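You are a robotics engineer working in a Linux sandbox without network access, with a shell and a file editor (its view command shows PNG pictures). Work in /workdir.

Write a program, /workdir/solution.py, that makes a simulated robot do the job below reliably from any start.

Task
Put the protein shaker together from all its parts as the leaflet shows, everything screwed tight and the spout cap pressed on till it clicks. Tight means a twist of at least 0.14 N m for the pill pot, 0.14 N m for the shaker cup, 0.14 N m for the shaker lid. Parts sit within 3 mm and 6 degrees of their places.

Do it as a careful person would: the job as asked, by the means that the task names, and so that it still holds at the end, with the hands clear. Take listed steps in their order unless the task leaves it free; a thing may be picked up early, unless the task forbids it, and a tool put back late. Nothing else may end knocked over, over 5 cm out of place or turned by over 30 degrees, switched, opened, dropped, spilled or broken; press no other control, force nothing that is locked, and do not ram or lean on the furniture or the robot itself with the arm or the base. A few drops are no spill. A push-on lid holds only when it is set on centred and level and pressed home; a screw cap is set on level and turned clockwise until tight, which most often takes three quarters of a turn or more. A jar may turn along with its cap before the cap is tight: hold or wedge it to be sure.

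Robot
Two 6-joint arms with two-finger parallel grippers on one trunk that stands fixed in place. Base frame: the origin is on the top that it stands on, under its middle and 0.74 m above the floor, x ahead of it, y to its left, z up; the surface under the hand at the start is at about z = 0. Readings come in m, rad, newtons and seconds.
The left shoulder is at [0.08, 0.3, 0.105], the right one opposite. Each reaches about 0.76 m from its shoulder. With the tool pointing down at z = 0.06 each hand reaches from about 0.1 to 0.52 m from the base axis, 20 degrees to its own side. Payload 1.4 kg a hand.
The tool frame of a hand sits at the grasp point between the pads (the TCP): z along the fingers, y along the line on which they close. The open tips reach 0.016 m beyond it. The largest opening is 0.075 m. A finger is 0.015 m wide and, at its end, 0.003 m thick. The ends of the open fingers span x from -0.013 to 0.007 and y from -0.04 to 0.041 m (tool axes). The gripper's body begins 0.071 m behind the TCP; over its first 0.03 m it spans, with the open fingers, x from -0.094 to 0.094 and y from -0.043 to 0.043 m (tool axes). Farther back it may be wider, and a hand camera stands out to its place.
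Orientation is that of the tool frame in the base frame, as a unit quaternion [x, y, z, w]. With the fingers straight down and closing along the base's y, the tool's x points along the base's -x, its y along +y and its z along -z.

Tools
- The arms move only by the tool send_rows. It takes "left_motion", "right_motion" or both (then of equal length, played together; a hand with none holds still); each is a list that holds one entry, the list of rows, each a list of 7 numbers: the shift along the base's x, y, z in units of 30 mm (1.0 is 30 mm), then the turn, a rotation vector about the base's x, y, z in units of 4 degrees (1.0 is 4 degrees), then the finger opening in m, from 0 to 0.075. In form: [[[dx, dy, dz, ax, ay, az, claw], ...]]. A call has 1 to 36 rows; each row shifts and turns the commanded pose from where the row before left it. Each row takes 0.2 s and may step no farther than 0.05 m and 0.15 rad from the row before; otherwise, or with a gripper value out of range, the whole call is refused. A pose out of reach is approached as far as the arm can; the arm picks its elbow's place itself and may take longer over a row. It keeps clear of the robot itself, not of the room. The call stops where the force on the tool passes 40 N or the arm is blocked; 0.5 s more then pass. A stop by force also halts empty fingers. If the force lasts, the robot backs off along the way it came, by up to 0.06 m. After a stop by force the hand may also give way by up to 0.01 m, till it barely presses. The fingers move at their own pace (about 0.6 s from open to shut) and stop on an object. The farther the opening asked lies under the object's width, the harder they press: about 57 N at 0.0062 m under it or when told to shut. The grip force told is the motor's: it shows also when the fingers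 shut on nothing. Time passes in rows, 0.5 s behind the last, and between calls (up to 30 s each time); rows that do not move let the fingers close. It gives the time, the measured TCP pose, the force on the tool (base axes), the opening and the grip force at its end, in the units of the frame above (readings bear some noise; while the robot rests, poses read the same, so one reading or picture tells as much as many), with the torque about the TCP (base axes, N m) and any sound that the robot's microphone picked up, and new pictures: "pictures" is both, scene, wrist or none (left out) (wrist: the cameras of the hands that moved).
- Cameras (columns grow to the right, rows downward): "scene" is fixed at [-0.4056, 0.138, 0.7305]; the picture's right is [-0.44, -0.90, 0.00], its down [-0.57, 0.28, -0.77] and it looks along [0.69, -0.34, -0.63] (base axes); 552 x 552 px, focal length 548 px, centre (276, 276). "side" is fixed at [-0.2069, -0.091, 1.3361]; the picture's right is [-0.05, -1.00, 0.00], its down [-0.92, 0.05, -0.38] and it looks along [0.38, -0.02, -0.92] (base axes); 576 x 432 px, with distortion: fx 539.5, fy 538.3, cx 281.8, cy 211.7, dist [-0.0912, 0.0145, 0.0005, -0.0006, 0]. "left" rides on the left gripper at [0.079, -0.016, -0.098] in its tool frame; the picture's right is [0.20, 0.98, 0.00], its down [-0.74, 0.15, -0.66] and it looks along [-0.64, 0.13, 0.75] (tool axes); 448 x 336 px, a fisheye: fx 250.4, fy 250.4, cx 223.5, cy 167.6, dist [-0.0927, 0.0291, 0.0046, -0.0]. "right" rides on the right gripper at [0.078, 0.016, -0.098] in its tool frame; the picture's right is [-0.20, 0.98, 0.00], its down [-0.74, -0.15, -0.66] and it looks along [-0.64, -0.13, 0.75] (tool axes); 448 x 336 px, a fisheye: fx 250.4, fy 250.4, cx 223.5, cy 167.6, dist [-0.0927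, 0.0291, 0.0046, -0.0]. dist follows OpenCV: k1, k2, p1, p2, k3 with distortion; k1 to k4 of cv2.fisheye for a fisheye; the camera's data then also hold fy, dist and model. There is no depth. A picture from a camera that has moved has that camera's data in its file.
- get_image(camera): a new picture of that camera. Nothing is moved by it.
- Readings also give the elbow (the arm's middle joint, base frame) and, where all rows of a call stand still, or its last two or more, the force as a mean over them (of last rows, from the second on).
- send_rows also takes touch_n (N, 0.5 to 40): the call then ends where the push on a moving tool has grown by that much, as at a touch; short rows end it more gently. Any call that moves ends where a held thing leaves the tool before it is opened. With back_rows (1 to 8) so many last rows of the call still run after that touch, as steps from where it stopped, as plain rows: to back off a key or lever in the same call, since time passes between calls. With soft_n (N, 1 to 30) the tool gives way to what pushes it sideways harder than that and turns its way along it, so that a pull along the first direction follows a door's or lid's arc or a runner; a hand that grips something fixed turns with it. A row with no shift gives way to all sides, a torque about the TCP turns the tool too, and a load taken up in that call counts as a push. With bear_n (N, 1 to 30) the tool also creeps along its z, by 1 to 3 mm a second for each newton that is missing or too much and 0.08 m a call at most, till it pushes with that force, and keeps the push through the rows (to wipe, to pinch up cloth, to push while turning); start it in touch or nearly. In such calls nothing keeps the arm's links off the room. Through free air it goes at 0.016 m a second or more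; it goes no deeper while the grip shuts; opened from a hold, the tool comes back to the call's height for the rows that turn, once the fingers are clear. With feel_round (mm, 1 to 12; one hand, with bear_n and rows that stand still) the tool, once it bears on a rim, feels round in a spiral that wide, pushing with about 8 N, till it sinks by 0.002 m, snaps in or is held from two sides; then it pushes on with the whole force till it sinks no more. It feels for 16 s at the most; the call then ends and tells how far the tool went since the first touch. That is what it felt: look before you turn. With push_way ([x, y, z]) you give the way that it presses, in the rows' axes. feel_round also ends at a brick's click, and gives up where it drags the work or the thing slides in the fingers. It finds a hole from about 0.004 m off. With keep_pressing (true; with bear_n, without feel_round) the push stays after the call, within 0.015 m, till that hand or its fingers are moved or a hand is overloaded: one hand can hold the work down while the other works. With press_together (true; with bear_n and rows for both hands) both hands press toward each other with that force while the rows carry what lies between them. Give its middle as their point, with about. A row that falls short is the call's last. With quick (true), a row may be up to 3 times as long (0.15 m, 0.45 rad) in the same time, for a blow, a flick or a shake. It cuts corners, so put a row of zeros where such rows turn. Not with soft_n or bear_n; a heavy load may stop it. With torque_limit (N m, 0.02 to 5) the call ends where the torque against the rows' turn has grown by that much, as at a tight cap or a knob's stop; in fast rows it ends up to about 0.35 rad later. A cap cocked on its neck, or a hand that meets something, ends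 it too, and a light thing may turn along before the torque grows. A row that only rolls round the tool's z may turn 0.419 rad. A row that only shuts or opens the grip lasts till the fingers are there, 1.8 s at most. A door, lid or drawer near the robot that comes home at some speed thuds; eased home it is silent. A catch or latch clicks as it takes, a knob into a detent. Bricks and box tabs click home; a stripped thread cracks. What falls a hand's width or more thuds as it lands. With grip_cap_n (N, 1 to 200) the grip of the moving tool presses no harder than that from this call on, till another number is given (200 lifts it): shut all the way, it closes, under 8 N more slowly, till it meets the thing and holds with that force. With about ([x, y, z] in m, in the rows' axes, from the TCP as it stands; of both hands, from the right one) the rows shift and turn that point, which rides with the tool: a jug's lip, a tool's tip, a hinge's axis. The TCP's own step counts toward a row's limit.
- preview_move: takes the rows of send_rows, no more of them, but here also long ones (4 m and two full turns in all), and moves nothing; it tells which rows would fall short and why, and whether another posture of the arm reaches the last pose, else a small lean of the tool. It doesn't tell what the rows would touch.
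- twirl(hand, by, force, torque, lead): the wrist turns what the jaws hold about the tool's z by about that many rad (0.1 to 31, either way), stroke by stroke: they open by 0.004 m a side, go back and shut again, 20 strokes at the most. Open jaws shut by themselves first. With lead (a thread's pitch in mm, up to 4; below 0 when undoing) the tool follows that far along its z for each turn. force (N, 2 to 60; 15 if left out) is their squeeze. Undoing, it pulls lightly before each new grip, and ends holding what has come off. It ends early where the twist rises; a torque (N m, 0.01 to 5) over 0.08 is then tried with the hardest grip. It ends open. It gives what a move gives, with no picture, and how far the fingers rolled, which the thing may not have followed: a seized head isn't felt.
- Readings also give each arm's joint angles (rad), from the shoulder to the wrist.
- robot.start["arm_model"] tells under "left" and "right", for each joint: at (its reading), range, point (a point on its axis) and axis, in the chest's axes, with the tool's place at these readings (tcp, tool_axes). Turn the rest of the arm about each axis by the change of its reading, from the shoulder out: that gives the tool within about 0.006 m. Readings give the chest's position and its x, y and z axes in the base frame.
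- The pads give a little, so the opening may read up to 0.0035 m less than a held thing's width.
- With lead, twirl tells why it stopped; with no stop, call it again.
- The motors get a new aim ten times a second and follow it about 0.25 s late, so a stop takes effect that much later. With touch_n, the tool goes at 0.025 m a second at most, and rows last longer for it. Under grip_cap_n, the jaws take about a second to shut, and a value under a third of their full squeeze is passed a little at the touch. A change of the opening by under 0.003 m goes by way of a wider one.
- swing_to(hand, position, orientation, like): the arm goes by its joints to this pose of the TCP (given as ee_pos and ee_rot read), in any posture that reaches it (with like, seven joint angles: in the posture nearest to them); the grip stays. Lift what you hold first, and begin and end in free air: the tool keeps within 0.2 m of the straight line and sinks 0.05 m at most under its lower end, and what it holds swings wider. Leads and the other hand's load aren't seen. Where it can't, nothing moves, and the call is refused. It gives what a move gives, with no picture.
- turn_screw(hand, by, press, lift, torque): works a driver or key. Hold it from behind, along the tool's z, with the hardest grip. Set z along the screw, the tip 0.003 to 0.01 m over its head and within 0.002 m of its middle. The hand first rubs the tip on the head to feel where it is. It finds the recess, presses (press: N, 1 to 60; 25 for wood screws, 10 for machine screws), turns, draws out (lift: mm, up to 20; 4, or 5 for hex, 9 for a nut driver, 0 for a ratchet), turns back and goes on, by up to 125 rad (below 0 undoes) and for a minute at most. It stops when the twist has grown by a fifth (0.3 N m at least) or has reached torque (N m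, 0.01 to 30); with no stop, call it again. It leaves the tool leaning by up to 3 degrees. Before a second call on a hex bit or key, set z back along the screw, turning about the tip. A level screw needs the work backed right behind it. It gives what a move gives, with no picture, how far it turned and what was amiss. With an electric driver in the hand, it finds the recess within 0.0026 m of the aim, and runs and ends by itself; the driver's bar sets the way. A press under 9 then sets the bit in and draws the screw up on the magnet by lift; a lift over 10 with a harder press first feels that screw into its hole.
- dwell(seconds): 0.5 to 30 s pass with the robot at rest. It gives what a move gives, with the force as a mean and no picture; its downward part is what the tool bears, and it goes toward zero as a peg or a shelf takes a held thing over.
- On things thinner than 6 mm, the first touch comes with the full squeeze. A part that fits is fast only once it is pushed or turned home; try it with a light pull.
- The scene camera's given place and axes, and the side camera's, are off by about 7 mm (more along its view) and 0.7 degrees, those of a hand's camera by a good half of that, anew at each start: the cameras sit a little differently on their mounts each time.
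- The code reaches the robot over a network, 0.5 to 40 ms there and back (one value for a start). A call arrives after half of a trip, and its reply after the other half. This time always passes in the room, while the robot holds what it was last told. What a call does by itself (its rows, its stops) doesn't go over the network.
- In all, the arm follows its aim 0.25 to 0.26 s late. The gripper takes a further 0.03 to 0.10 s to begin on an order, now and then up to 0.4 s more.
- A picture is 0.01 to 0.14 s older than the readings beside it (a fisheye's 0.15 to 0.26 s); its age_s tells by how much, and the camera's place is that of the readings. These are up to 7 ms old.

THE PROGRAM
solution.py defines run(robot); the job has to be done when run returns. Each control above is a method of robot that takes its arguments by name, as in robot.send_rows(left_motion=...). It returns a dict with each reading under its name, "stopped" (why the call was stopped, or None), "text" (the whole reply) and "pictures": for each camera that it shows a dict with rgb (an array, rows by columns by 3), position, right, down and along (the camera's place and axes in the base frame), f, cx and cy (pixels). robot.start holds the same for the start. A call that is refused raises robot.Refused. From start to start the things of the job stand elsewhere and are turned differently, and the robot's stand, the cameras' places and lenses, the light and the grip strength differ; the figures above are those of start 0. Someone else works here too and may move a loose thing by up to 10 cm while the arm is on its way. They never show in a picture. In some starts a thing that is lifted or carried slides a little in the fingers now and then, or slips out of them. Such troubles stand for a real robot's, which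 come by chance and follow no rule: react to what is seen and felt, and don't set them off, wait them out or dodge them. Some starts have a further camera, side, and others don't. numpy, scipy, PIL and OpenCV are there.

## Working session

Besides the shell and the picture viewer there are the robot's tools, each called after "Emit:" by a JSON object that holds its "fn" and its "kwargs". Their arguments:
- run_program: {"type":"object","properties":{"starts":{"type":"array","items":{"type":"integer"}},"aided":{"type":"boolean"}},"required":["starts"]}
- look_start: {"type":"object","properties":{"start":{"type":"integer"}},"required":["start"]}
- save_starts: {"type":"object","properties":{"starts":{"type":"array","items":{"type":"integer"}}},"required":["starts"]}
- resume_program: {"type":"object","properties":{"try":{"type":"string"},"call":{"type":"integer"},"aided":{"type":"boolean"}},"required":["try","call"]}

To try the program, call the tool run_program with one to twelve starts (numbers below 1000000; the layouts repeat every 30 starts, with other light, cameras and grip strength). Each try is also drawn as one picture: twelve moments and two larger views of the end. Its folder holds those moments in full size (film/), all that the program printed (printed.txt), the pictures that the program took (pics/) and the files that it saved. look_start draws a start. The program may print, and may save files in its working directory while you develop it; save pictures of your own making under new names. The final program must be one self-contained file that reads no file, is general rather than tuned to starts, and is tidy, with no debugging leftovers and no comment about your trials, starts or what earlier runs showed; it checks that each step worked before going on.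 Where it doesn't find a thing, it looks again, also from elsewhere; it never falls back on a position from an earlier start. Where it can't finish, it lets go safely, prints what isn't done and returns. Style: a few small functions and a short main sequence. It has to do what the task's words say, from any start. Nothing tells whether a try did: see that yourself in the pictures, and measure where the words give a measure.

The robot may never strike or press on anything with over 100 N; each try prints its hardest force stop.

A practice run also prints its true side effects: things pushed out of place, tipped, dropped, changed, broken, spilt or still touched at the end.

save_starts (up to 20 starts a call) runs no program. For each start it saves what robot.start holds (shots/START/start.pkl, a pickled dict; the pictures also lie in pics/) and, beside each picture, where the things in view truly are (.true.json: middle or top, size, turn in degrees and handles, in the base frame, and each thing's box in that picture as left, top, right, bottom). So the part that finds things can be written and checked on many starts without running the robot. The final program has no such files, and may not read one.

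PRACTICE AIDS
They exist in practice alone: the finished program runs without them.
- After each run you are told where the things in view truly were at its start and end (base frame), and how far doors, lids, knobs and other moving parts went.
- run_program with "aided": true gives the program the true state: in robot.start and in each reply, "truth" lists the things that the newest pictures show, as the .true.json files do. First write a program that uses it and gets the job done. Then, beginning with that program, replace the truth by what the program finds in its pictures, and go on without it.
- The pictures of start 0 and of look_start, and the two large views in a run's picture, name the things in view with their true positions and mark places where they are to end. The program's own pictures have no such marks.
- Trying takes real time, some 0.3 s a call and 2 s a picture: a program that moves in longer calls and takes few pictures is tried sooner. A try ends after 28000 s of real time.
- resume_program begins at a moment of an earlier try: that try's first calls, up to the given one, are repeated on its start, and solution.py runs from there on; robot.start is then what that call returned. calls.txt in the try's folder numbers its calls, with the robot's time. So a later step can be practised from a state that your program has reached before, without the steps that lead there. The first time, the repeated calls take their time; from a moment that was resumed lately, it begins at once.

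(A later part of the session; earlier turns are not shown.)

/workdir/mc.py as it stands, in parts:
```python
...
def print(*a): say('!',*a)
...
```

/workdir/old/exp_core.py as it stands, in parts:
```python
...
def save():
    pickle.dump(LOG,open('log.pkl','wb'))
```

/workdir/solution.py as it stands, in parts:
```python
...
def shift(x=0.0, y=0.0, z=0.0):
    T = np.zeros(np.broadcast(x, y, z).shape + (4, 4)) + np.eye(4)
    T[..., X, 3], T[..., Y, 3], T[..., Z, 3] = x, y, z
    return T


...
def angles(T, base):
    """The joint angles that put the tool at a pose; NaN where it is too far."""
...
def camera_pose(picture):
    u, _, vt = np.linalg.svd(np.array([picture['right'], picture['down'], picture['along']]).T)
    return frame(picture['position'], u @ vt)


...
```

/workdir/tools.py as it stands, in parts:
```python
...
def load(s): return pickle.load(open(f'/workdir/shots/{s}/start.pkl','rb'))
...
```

View /workdir/v/a.png

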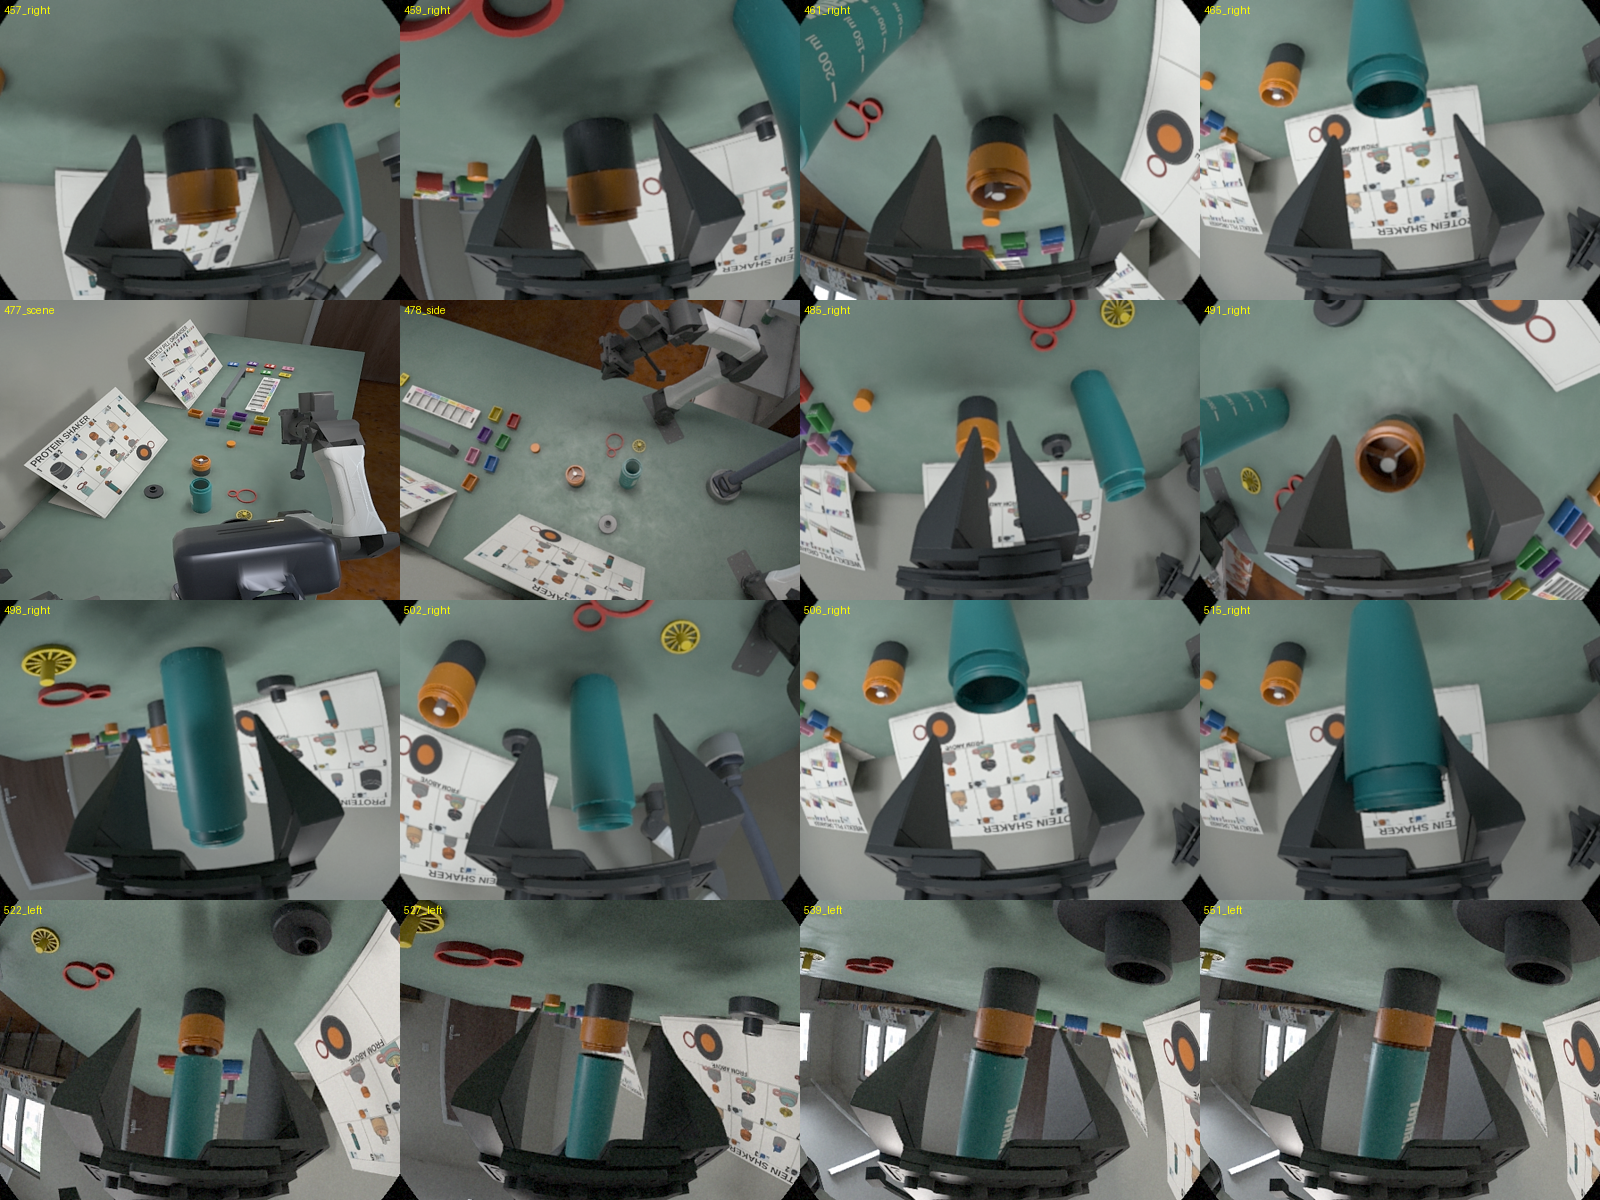

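Emit:
{"fn": "run_program", "kwargs": {"starts": [1035,1045,1050,1053,1054,1055,1060,1069]}}

```text
start 1035: the program ran to its end; ended at 1148 s after 752 calls; force stops 0; side effects: none; picture: runs/042_start1035/film.png
truly, at the start (base frame, m): powder pot middle [0.448, -0.106, 0.025], turned 49.0 degrees; powder scoop middle [0.312, -0.173, 0.022], turned 151.0 degrees; pill divider middle [0.172, -0.237, 0.012], turned 49.0 degrees; carry loop middle [0.524, -0.261, 0.004], turned -178.0 degrees; mixing grid middle [0.125, 0.149, 0.01], turned 165.0 degrees; pill pot middle [0.227, -0.034, 0.019], turned -63.0 degrees; shaker cup middle [0.301, -0.362, 0.081], turned -64.0 degrees; shaker lid middle [0.365, -0.021, 0.016], turned 38.0 degrees; spout cap middle [0.435, -0.469, 0.01], turned -166.0 degrees; leaflet middle [0.445, 0.14, 0.133], turned -48.0 degrees; red day pod middle [0.544, -0.482, 0.014], turned -41.0 degrees; green day pod middle [0.602, -0.424, 0.014], turned -48.0 degrees; blue day pod middle [0.66, -0.366, 0.014], turned -39.0 degrees; yellow day pod middle [0.593, -0.531, 0.014], turned -43.0 degrees; purple day pod middle [0.651, -0.473, 0.014], turned -47.0 degrees; pink day pod middle [0.709, -0.415, 0.014], turned -42.0 degrees
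truly, at the end (base frame, m): powder pot middle [0.303, -0.097, 0.025], turned -59.0 degrees; powder scoop middle [0.302, -0.099, 0.026], turned -153.0 degrees; carry loop middle [0.292, -0.105, 0.218], turned -143.0 degrees; mixing grid middle [0.303, -0.096, 0.234], turned 97.0 degrees; pill pot middle [0.303, -0.097, 0.059], turned 69.0 degrees; shaker cup middle [0.303, -0.097, 0.151], turned 163.0 degrees; shaker lid middle [0.303, -0.097, 0.239], turned -91.0 degrees; spout cap middle [0.303, -0.097, 0.249], turned -91.0 degrees; leaflet middle [0.445, 0.14, 0.133], turned -48.0 degrees; red day pod middle [0.544, -0.482, 0.014], turned -41.0 degrees
The shaker is put together.

start 1045: the program ran to its end; ended at 1171 s after 758 calls; force stops 0; side effects: none; picture: runs/042_start1045/film.png
truly, at the start (base frame, m): powder pot middle [0.204, 0.224, 0.025], turned 51.0 degrees; powder scoop middle [0.288, 0.429, 0.022], turned -73.0 degrees; pill divider middle [0.263, 0.509, 0.012], turned 26.0 degrees; carry loop middle [0.179, 0.102, 0.004], turned 105.0 degrees; mixing grid middle [0.117, 0.478, 0.01], turned 4.0 degrees; pill pot middle [0.169, 0.358, 0.019], turned -61.0 degrees; shaker cup middle [0.205, -0.095, 0.081], turned 122.0 degrees; shaker lid middle [0.349, -0.01, 0.016], turned 153.0 degrees; spout cap middle [0.185, 0.001, 0.01], turned 150.0 degrees; orange day pod middle [0.39, -0.26, 0.014], turned -95.0 degrees; pink day pod middle [0.308, -0.295, 0.014], turned -87.0 degrees; blue day pod middle [0.308, -0.225, 0.014], turned -84.0 degrees; purple day pod middle [0.226, -0.295, 0.014], turned -92.0 degrees; green day pod middle [0.226, -0.225, 0.014], turned -93.0 degrees; caddy handle middle [0.314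, -0.5, 0.032], turned -90.0 degrees; leaflet middle [0.528, -0.5, 0.133], turned -90.0 degrees
truly, at the end (base frame, m): powder pot middle [0.335, 0.206, 0.025], turned 112.0 degrees; powder scoop middle [0.334, 0.206, 0.026], turned 147.0 degrees; pill divider middle [0.338, 0.21, 0.065], turned -38.0 degrees; carry loop middle [0.326, 0.216, 0.218], turned 130.0 degrees; pill pot middle [0.335, 0.206, 0.059], turned -75.0 degrees; shaker cup middle [0.335, 0.206, 0.151], turned -5.0 degrees; shaker lid middle [0.335, 0.206, 0.239], turned 0.0 degrees; spout cap middle [0.335, 0.206, 0.249], turned -150.0 degrees; caddy handle middle [0.314, -0.5, 0.032], turned -90.0 degrees; purple day pod middle [0.226, -0.295, 0.014], turned -92.0 degrees; pink day pod middle [0.308, -0.295, 0.014], turned -87.0 degrees; yellow day pod middle [0.144, -0.295, 0.014], turned -88.0 degrees; green day pod middle [0.226, -0.225, 0.014], turned -93.0 degrees; pill caddy middle [0.188, -0.5, 0.009], turned -90.0 degrees; blue day pod middle [0.308, -0.225, 0.014], turned -84.0 degrees; red day pod middle [0.144, -0.225, 0.014], turned -86.0 degrees
The shaker is put together.

start 1050: the program ran to its end; ended at 1201 s after 721 calls; force stops 0; side effects: none; picture: runs/042_start1050/film.png
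truly, at the start (base frame, m): powder pot middle [0.306, -0.023, 0.025], turned 176.0 degrees; powder scoop middle [0.09, 0.122, 0.022], turned 77.0 degrees; pill divider middle [0.113, -0.162, 0.012], turned -63.0 degrees; carry loop middle [0.449, -0.112, 0.004], turned -62.0 degrees; mixing grid middle [0.276, -0.129, 0.01], turned -45.0 degrees; pill pot middle [0.14, -0.072, 0.019], turned -137.0 degrees; shaker cup middle [0.544, -0.204, 0.081], turned 151.0 degrees; shaker lid middle [0.363, -0.274, 0.016], turned -121.0 degrees; spout cap middle [0.225, -0.217, 0.01], turned 156.0 degrees; red day pod middle [0.508, -0.446, 0.014], turned -41.0 degrees; green day pod middle [0.566, -0.388, 0.014], turned -48.0 degrees; blue day pod middle [0.624, -0.33, 0.014], turned -39.0 degrees; leaflet middle [0.475, 0.112, 0.133], turned -48.0 degrees; yellow day pod middle [0.558, -0.496, 0.014], turned -43.0 degrees; purple day pod middle [0.616, -0.438, 0.014], turned -47.0 degrees; pink day pod middle [0.674, -0.38, 0.014], turned -42.0 degrees
truly, at the end (base frame, m): powder pot middle [0.338, -0.07, 0.025], turned 176.0 degrees; powder scoop middle [0.34, -0.07, 0.026], turned -135.0 degrees; pill divider middle [0.342, -0.074, 0.065], turned -123.0 degrees; carry loop middle [0.33, -0.081, 0.218], turned -127.0 degrees; mixing grid middle [0.337, -0.07, 0.234], turned -31.0 degrees; pill pot middle [0.338, -0.07, 0.059], turned 41.0 degrees; shaker cup middle [0.338, -0.07, 0.151], turned 0.0 degrees; shaker lid middle [0.338, -0.07, 0.239], turned 103.0 degrees; spout cap middle [0.338, -0.07, 0.249], turned -128.0 degrees; leaflet middle [0.475, 0.112, 0.133], turned -48.0 degrees; red day pod middle [0.508, -0.446, 0.014], turned -41.0 degrees; green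 day pod middle [0.566, -0.388, 0.014], turned -48.0 degrees; yellow day pod middle [0.558, -0.496, 0.014], turned -43.0 degrees
Trouble: the pill pot is not where it was.
The shaker is put together.

start 1053: the program ran to its end; ended at 1498 s after 966 calls; force stops 0; side effects: none; picture: runs/042_start1053/film.png
truly, at the start (base frame, m): powder pot middle [0.156, -0.126, 0.025], turned -71.0 degrees; powder scoop middle [0.247, -0.016, 0.022], turned -120.0 degrees; pill divider middle [0.456, 0.009, 0.012], turned -87.0 degrees; carry loop middle [0.341, -0.406, 0.004], turned -135.0 degrees; mixing grid middle [0.238, -0.12, 0.01], turned 101.0 degrees; pill pot middle [0.352, -0.302, 0.019], turned -179.0 degrees; shaker cup middle [0.368, -0.067, 0.081], turned -130.0 degrees; shaker lid middle [0.178, -0.28, 0.016], turned -109.0 degrees; spout cap middle [0.371, -0.228, 0.01], turned -161.0 degrees; leaflet middle [0.628, -0.21, 0.133], turned -90.0 degrees; blue day pod middle [0.408, -0.625, 0.014], turned -84.0 degrees; green day pod middle [0.326, -0.625, 0.014], turned -93.0 degrees; red day pod middle [0.244, -0.625, 0.014], turned -86.0 degrees; orange day pod middle [0.49, -0.66, 0.014], turned -95.0 degrees; pink day pod middle [0.408, -0.695, 0.014], turned -87.0 degrees; purple day pod middle [0.326, -0.695, 0.014], turned -92.0 degrees
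truly, at the end (base frame, m): powder pot middle [0.304, 0.07, 0.025], turned 40.0 degrees; carry loop middle [0.304, 0.057, 0.218], turned -90.0 degrees; mixing grid middle [0.303, 0.071, 0.234], turned 107.0 degrees; pill pot middle [0.304, 0.07, 0.059], turned 41.0 degrees; shaker cup middle [0.304, 0.07, 0.151], turned 66.0 degrees; shaker lid middle [0.304, 0.07, 0.239], turned 179.0 degrees; spout cap middle [0.304, 0.07, 0.249], turned -116.0 degrees; red day pod middle [0.244, -0.625, 0.014], turned -86.0 degrees; green day pod middle [0.326, -0.625, 0.014], turned -93.0 degrees; blue day pod middle [0.408, -0.625, 0.014], turned -84.0 degrees; leaflet middle [0.628, -0.21, 0.133], turned -90.0 degrees
Trouble: the mixing grid is not where it was.
Trouble: the mixing grid is not seen at the shaker.
Trouble: the mixing grid has slipped.
The shaker is put together.

start 1054: the program ran to its end; ended at 1271 s after 302 calls; force stops 0; side effects: none; picture: runs/042_start1054/film.png
truly, at the start (base frame, m): powder pot middle [0.359, -0.123, 0.025], turned -166.0 degrees; powder scoop middle [0.441, -0.208, 0.022], turned 38.0 degrees; pill divider middle [0.087, -0.089, 0.012], turned 60.0 degrees; carry loop middle [0.513, -0.154, 0.004], turned -172.0 degrees; mixing grid middle [0.276, -0.175, 0.01], turned -145.0 degrees; pill pot middle [0.292, -0.041, 0.019], turned 173.0 degrees; shaker cup middle [0.252, -0.427, 0.081], turned -76.0 degrees; shaker lid middle [0.405, -0.288, 0.016], turned -116.0 degrees; spout cap middle [0.185, -0.096, 0.01], turned 129.0 degrees; red day pod middle [0.544, -0.482, 0.014], turned -41.0 degrees; green day pod middle [0.602, -0.424, 0.014], turned -48.0 degrees; blue day pod middle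 [0.66, -0.366, 0.014], turned -39.0 degrees; leaflet middle [0.522, 0.083, 0.133], turned -45.0 degrees; yellow day pod middle [0.593, -0.531, 0.014], turned -43.0 degrees; purple day pod middle [0.651, -0.473, 0.014], turned -47.0 degrees; pink day pod middle [0.709, -0.415, 0.014], turned -42.0 degrees
truly, at the end (base frame, m): powder pot middle [0.367, -0.1, 0.025], turned -167.0 degrees; powder scoop middle [0.142, -0.225, 0.018], turned 16.0 degrees; pill divider middle [0.087, -0.089, 0.012], turned 60.0 degrees; carry loop middle [0.513, -0.154, 0.004], turned -172.0 degrees; mixing grid middle [0.276, -0.175, 0.01], turned -145.0 degrees; pill pot middle [0.292, -0.041, 0.019], turned 173.0 degrees; shaker cup middle [0.252, -0.427, 0.081], turned -76.0 degrees; shaker lid middle [0.405, -0.288, 0.016], turned -116.0 degrees; spout cap middle [0.185, -0.096, 0.01], turned 129.0 degrees; leaflet middle [0.522, 0.083, 0.133], turned -45.0 degrees; red day pod middle [0.544, -0.482, 0.014], turned -41.0 degrees
Trouble: the scoop is not where it was.
Trouble: the scoop has slipped.
Trouble: the right arm cannot reach.
Trouble: the right arm cannot reach.
Trouble: the right arm cannot reach.
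Trouble: the right arm cannot reach.
Trouble: the right arm cannot reach.
Trouble: the right arm cannot reach.
Trouble: the fallen scoop cannot be gripped.
Trouble: the right arm cannot reach.
Not done: put on the scoop, put on the pill pot, tighten the pill pot, put on the divider, put on the cup, tighten the cup, put on the carry loop, put on the mixing grid, put on the lid, tighten the lid, put on the spout cap.

start 1055: the program ran to its end; ended at 1256 s after 770 calls; force stops 0; side effects: none; picture: runs/042_start1055/film.png
truly, at the start (base frame, m): powder pot middle [0.275, -0.103, 0.025], turned 138.0 degrees; powder scoop middle [0.303, -0.223, 0.022], turned 59.0 degrees; pill divider middle [0.422, -0.166, 0.012], turned 163.0 degrees; carry loop middle [0.369, -0.048, 0.004], turned -85.0 degrees; mixing grid middle [0.161, -0.232, 0.01], turned 7.0 degrees; pill pot middle [0.268, 0.072, 0.019], turned -29.0 degrees; shaker cup middle [0.326, -0.404, 0.081], turned 132.0 degrees; shaker lid middle [0.466, -0.268, 0.016], turned -89.0 degrees; spout cap middle [0.603, -0.357, 0.01], turned -87.0 degrees; leaflet middle [0.512, 0.096, 0.133], turned -45.0 degrees; red day pod middle [0.579, -0.517, 0.014], turned -41.0 degrees; green day pod middle [0.637, -0.459, 0.014], turned -48.0 degrees; blue day pod middle [0.695, -0.401, 0.014], turned -39.0 degrees; yellow day pod middle [0.629, -0.566, 0.014], turned -43.0 degrees; purple day pod middle [0.687, -0.508, 0.014], turned -47.0 degrees; pink day pod middle [0.745, -0.45, 0.014], turned -42.0 degrees
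truly, at the end (base frame, m): powder pot middle [0.267, -0.136, 0.025], turned 135.0 degrees; carry loop middle [0.255, -0.141, 0.218], turned -155.0 degrees; mixing grid middle [0.266, -0.136, 0.234], turned 19.0 degrees; pill pot middle [0.267, -0.136, 0.059], turned 42.0 degrees; shaker cup middle [0.267, -0.136, 0.151], turned 9.0 degrees; shaker lid middle [0.267, -0.136, 0.239], turned 134.0 degrees; spout cap middle [0.267, -0.136, 0.249], turned -42.0 degrees; leaflet middle [0.512, 0.096, 0.133], turned -45.0 degrees
Trouble: an arm has met something.
The shaker is put together.

start 1060: the program ran to its end; ended at 1246 s after 754 calls; force stops 0; side effects: none; picture: runs/042_start1060/film.png
truly, at the start (base frame, m): powder pot middle [0.382, -0.348, 0.025], turned 169.0 degrees; powder scoop middle [0.294, -0.111, 0.022], turned -20.0 degrees; pill divider middle [0.367, -0.086, 0.012], turned -45.0 degrees; carry loop middle [0.23, -0.181, 0.004], turned 22.0 degrees; mixing grid middle [0.135, -0.218, 0.01], turned 123.0 degrees; pill pot middle [0.152, -0.042, 0.019], turned 84.0 degrees; shaker cup middle [0.357, -0.231, 0.081], turned 29.0 degrees; shaker lid middle [0.239, -0.315, 0.016], turned 97.0 degrees; spout cap middle [0.452, -0.281, 0.01], turned -158.0 degrees; green day pod middle [0.566, -0.459, 0.014], turned -48.0 degrees; red day pod middle [0.508, -0.517, 0.014], turned -41.0 degrees; blue day pod middle [0.624, -0.401, 0.014], turned -39.0 degrees; leaflet middle [0.486, 0.048, 0.133], turned -45.0 degrees; purple day pod middle [0.616, -0.508, 0.014], turned -47.0 degrees; yellow day pod middle [0.558, -0.566, 0.014], turned -43.0 degrees; pink day pod middle [0.674, -0.45, 0.014], turned -42.0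 degrees
truly, at the end (base frame, m): powder pot middle [0.299, -0.03, 0.025], turned -136.0 degrees; carry loop middle [0.311, -0.029, 0.218], turned 8.0 degrees; pill pot middle [0.299, -0.03, 0.059], turned 168.0 degrees; shaker cup middle [0.299, -0.03, 0.151], turned -130.0 degrees; shaker lid middle [0.299, -0.03, 0.239], turned -89.0 degrees; spout cap middle [0.299, -0.03, 0.249], turned -113.0 degrees; leaflet middle [0.486, 0.048, 0.133], turned -45.0 degrees; red day pod middle [0.508, -0.517, 0.014], turned -41.0 degrees; green day pod middle [0.566, -0.459, 0.014], turned -48.0 degrees
Trouble: the shaker is not where it was.
Trouble: the carry loop is not where it was.
The shaker is put together.

start 1069: the program ran to its end; ended at 1748 s after 958 calls; force stops 1, the hardest at 51 N; side effects: none; picture: runs/042_start1069/film.png
truly, at the start (base frame, m): powder pot middle [0.218, 0.083, 0.025], turned 94.0 degrees; powder scoop middle [0.325, -0.064, 0.022], turned 85.0 degrees; pill divider middle [0.035, -0.098, 0.012], turned 98.0 degrees; carry loop middle [0.551, -0.253, 0.004], turned -120.0 degrees; mixing grid middle [0.167, -0.096, 0.01], turned -98.0 degrees; pill pot middle [0.243, -0.296, 0.019], turned 148.0 degrees; shaker cup middle [0.316, -0.378, 0.081], turned -74.0 degrees; shaker lid middle [0.401, -0.128, 0.016], turned 159.0 degrees; spout cap middle [0.272, -0.114, 0.01], turned -129.0 degrees; green day pod middle [0.531, -0.424, 0.014], turned -48.0 degrees; red day pod middle [0.473, -0.482, 0.014], turned -41.0 degrees; blue day pod middle [0.589, -0.366, 0.014], turned -39.0 degrees; purple day pod middle [0.581, -0.473, 0.014], turned -47.0 degrees; leaflet middle [0.479, 0.051, 0.133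], turned -44.0 degrees; yellow day pod middle [0.523, -0.531, 0.014], turned -43.0 degrees; pink day pod middle [0.639, -0.415, 0.014], turned -42.0 degrees
truly, at the end (base frame, m): powder pot middle [0.267, -0.21, 0.025], turned -44.0 degrees; pill divider middle [0.268, -0.206, 0.065], turned -17.0 degrees; carry loop middle [0.261, -0.221, 0.218], turned -119.0 degrees; mixing grid middle [0.268, -0.209, 0.234], turned -96.0 degrees; pill pot middle [0.267, -0.21, 0.059], turned -79.0 degrees; shaker cup middle [0.267, -0.21, 0.151], turned 150.0 degrees; shaker lid middle [0.267, -0.21, 0.239], turned 25.0 degrees; spout cap middle [0.267, -0.21, 0.249], turned -99.0 degrees; red day pod middle [0.473, -0.482, 0.014], turned -41.0 degrees; leaflet middle [0.479, 0.051, 0.133], turned -44.0 degrees; green day pod middle [0.531, -0.424, 0.014], turned -48.0 degrees; yellow day pod middle [0.523, -0.531, 0.014], turned -43.0 degrees
Trouble: the scoop is not where it was.
Trouble: stopped in row 4 (right hand): the force on the tool passed its limit at 51 N (the readings are from after the stop) (hand on the robot's body); the commanded pose is now the measured one.
Trouble: the divider has slipped.
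Trouble: the right arm cannot reach.
Trouble: the right arm cannot reach.
Trouble: the right arm cannot reach.
The shaker is put together.
```

```bash
cd /workdir; cmp solution.py old/final_041.py && echo same; for s in 1054 1069 1055; do echo == $s; ls runs/042_start$s/pics | grep png | sed 's/.png//; s/_right/r/; s/_left/l/; s/_scene/SC/; s/_side/SI/' | tr '\n' ' ' | cut -c1-1100; echo; done
```

```text
same
== 1054
000l 000r 000SC 000SI 003l 008r 011SC 012SI 015l 018l 020l 023l 025l 028l 032r 034r 037r 039r 042r 045r 050r 057r 059r 065r 068r 072SC 073SI 076l 078l 082r 084r 088r 090r 092r 098r 108r 111r 116r 118r 131SC 132SI 134l 136l 140r 142r 147l 149l 151l 156r 161SC 162SI 164l 166l 170r 172r 176l 178l 180l 184r 189SC 190SI 192l 194l 197r 200r 204l 206l 208l 212r 217SC 218SI 220l 222l 225r 227r 231l 233l 236l 239r 244SC 245SI 247l 249l 252r 254r 258l 260l 262l 265r 271SC 272SI 274l 276l 279r 281r 285l 287l 289l 292r 297SC 298SI 300l 302l 305r 307r 311l 313l 315l 319SC 320SI 322l 324l 327r 329r 333l 335l 336l 

== 1069
000l 000r 000SC 000SI 003l 008r 012SC 013SI 016l 018l 021l 023l 026l 028l 032r 035r 038r 041r 043r 046r 053l 064l 066l 072l 076r 085r 087r 093r 096r 1005l 1006r 100SC 101SI 103l 106l 109r 112r 116r 118r 120r 124r 133r 135r 140r 143r 153r 155r 163r 164l 171r 172l 178r 179l 183r 184l 191l 192r 195r 203r 205r 214r 215l 223r 224l 229r 230l 232r 233l 239r 240l 244l 245r 250r 257l 339r 345SC 346SI 348l 350l 353r 355r 361r 377SC 378SI 380l 382l 385r 387r 391r 397SC 398SI 400l 402l 405r 407r 412r 422r 426r 431r 433r 439SC 440SI 442l 444l 447r 449r 454r 464r 466r 472r 473l 478r 479l 486r 487l 499r 500l 507l 508r 511r 521r 523r 529r 530l 538r 539l 548r 549l 556r 557l 563r 564l 571l 572r 575r 588l 668r 671r 679r 681r 688r 689l 693r 694l 697r 698l 711r 712l 721l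 722r 725r 731r 733r 740r 741l 745r 746l 751r 752l 755r 756l 766r 767l 774l 775r 778r 784r 787r 796r 797l 804r 805l 807r 808l 813r 814l 827r 828l 837l 838r 841r 852l 937r 945r 947r 957r 959l 964r 965l 972r 973l 980r 981l 991r 992l 

== 1055
000l 000r 000SC 000SI 003l 008r 012SC 013SI 016l 018l 021l 023l 026l 028l 032r 035r 038r 041r 044r 047r 052r 063r 066r 071r 074r 083r 086r 091r 094r 104r 107r 115r 116l 124r 125l 128r 129l 138r 139l 145l 146r 150r 156r 159r 168r 169l 171r 172l 175r 176l 180r 181l 185l 186r 190r 198l 316r 321r 324r 332r 333l 337r 338l 343r 344l 353r 354l 359l 360r 363r 374r 376r 385r 386l 394r 395l 404r 405l 408r 409l 422r 423l 427l 428r 433r 443l 515r 522r 525r 532r 533l 537r 538l 544r 545l 549r 550l 555l 556r 559l 566SC 567SI 569l 571l 574r 576r 581l 588l 590l 599l 600r 607l 608r 615l 616r 620l 621r 631l 632r 635r 645r 647r 655r 656l 658r 659l 666r 667l 673r 674l 680l 681r 684r 693l 768r 778r 780r 789r 790l 795r 796l 798r 799l 804r 805l 814l 815r 
```

View /workdir/runs/042_start1054/film.png

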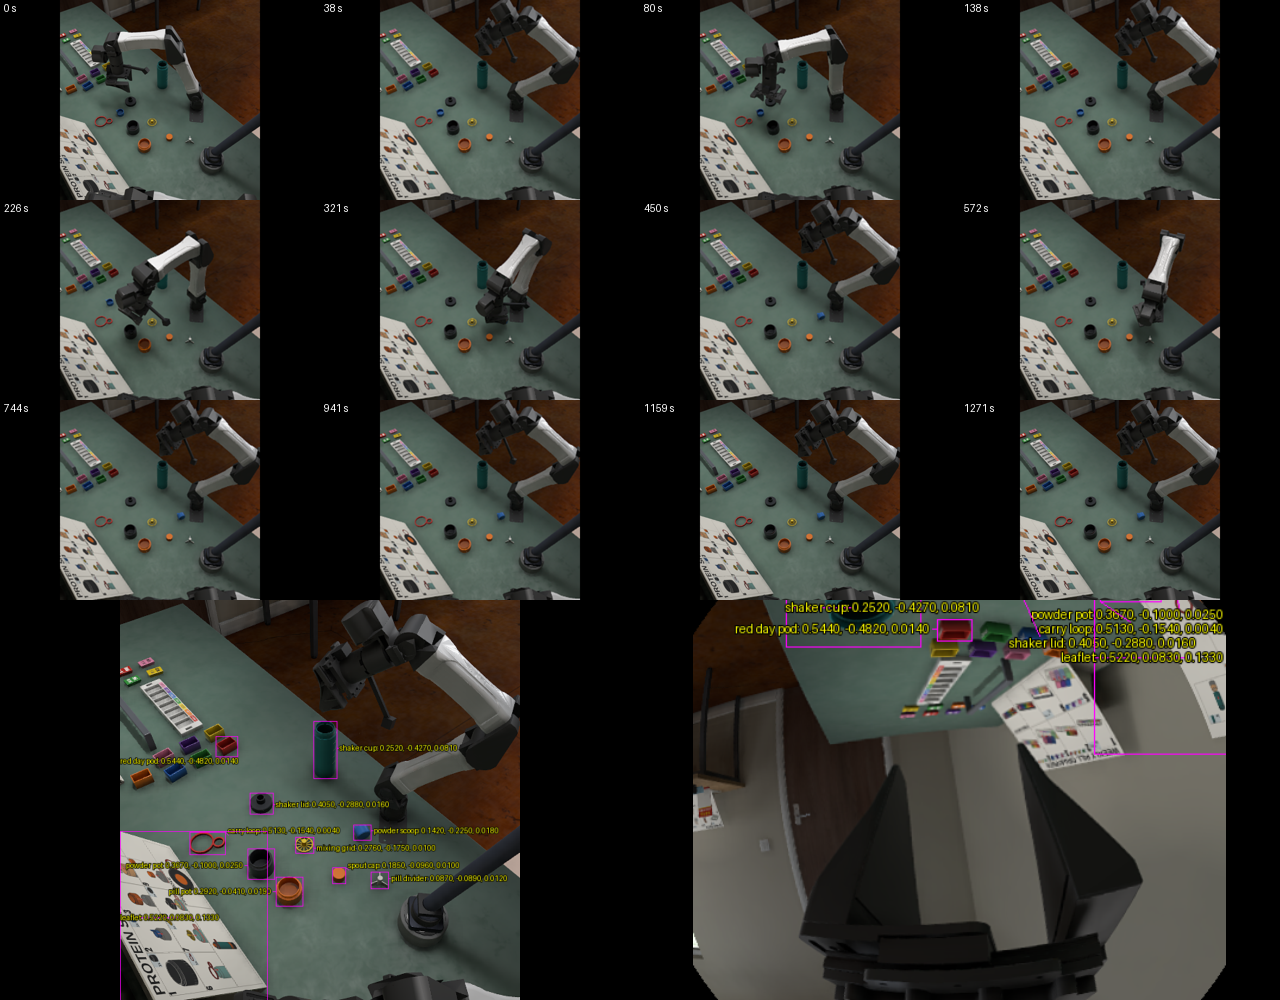

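```bash
cd /workdir; cat > shw.py <<'E'
import sys,json,numpy as np
from PIL import Image, ImageDraw
import solution as S
np.set_printoptions(precision=3,suppress=True)
n=sys.argv[1:]; W=Image.new('RGB',(5*380,((len(n)+4)//5)*285))
for k,a in enumerate(n):
    run,f=a.split(':'); p=f'runs/042_start{run}/pics/{f}'
    im=Image.open(p+'.png').convert('RGB').resize((380,285)).point(lambda v:int(255*(v/255)**0.7)); ImageDraw.Draw(im).text((4,4),a,fill=(255,255,0)); W.paste(im,(k%5*380,k//5*285))
    if 'left' in f or 'right' in f:
        sd=1 if 'left' in f else -1
        M=S.camera_pose(dict(position=[0.0785,-0.016*sd,-0.098],right=[0.2*sd,0.98,0],down=[-0.74,0.15*sd,-0.66],along=[-0.64,0.13*sd,0.75]))
        T=S.camera_pose(json.load(open(p+'.json')))@np.linalg.inv(M)
        print(a,'tcp',T[:3,3],'z',T[:3,2],'x',T[:3,0],'q',S.angles(T,S.shift(0.06,0.3*sd,0.1053)).round(2))
W.save('v/a.png')
E
python3 shw.py 1054:098_right 1054:108_right 1054:111_right 1054:116_right 1054:118_right 1054:156_right 1054:184_right 1054:212_right 1069:339_right 1069:345_scene 1069:361_right 1069:391_right 1069:412_right 1069:422_right 1069:426_right 1055:549_right 1055:550_left 1055:556_right 1055:559_left 1055:566_scene; sed -n '108,126p' runs/042_start1054/calls.txt | tr '\n' ';'
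```

```text
1054:098_right tcp [ 0.505 -0.27   0.064] z [-0.004 -0.007 -1.   ] x [ 0.3   -0.954  0.005] q [ 0.17  0.68  1.15  1.31  0.01 -1.71]
1054:108_right tcp [ 0.508 -0.268  0.065] z [-0.009 -0.001 -1.   ] x [ 0.373 -0.928 -0.003] q [ 0.17  0.69  1.13  1.33 -0.   -1.79]
1054:111_right tcp [ 0.125 -0.167  0.065] z [-0.014  0.01  -1.   ] x [-0.977 -0.215  0.012] q [ 0.91 -0.34  2.35  1.14 -0.02  0.69]
1054:116_right tcp [ 0.12  -0.173  0.065] z [-0.009  0.014 -1.   ] x [-0.977 -0.211  0.006] q [ 0.91 -0.38  2.37  1.14 -0.02  0.7 ]
1054:118_right tcp [ 0.116 -0.185  0.098] z [-0.021  0.017 -1.   ] x [ 0.439 -0.898 -0.025] q [ 1.31 -0.45  2.28  1.31 -0.02 -0.71]
1054:156_right tcp [ 0.131 -0.213  0.071] z [ 0.16  -0.351 -0.922] x [ 0.336 -0.859  0.386] q [ 1.41 -0.18  2.34  1.31  0.21 -0.5 ]
1054:184_right tcp [ 0.135 -0.212  0.075] z [ 0.067 -0.179 -0.982] x [ 0.332 -0.924  0.191] q [ 1.27 -0.35  2.36  1.28  0.12 -0.64]
1054:212_right tcp [ 0.132 -0.212  0.072] z [ 0.122 -0.27  -0.955] x [ 0.357 -0.886  0.296] q [ 1.36 -0.26  2.36  1.29  0.18 -0.57]
1069:339_right tcp [ 0.056 -0.104  0.072] z [-0.476  0.517 -0.712] x [ 0.484 -0.522 -0.703] q [ 1.18 -0.63  2.56  0.82 -0.69 -0.99]
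1069:361_right tcp [ 0.044 -0.1    0.074] z [ 0.37   0.337 -0.866] x [0.556 0.666 0.497] q [ 2.3  -0.42  2.54  1.02  0.52 -1.7 ]
1069:391_right tcp [ 0.125 -0.137  0.059] z [-0.347  0.056 -0.936] x [ 0.919 -0.181 -0.351] q [ 1.1  -0.3   2.32  1.23 -0.34 -1.87]
1069:412_right tcp [ 0.04  -0.1    0.072] z [ 0.36   0.345 -0.867] x [0.543 0.678 0.496] q [ 2.32 -0.42  2.54  1.01  0.52 -1.71]
1069:422_right tcp [ 0.037 -0.102  0.065] z [ 0.375  0.349 -0.859] x [0.567 0.646 0.51 ] q [ 2.35 -0.38  2.56  0.98  0.54 -1.62]
1069:426_right tcp [ 0.031 -0.106  0.066] z [ 0.372  0.357 -0.857] x [0.566 0.644 0.514] q [ 2.4  -0.37  2.55  1.    0.54 -1.57]
1055:549_right tcp [ 0.262 -0.141  0.244] z [ 0.412  0.445 -0.795] x [-0.561 -0.564 -0.607] q [ 0.61 -0.38  1.73  1.15 -0.13 -0.14]
1055:550_left tcp [ 0.253 -0.034  0.217] z [ 0.008 -0.821 -0.57 ] x [ 0.01   0.57  -0.821] q [-0.86 -0.12  1.81  0.62  0.56  0.47]
1055:556_right tcp [ 0.263 -0.139  0.269] z [ 0.42   0.452 -0.787] x [-0.549 -0.564 -0.617] q [ 0.61 -0.34  1.6   1.23 -0.13 -0.15]
1055:559_left tcp [ 0.164 -0.23   0.08 ] z [-0.188 -0.707 -0.682] x [ 0.184  0.657 -0.731] q [-1.29  0.57  1.44  0.4   0.39  0.4 ]
108 352.0 s get_image;109 352.0 s get_image;110 366.1 s send_rows;111 366.9 s send_rows;112 370.3 s send_rows;113 371.0 s send_rows;114 376.9 s send_rows;115 380.3 s send_rows;116 381.0 s send_rows;117 385.6 s send_rows;118 386.3 s send_rows;119 391.1 s send_rows;120 421.6 s send_rows;121 422.3 s send_rows;122 425.0 s send_rows;123 425.7 s send_rows;124 430.1 s send_rows;125 430.8 s send_rows;126 437.9 s send_rows;
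```

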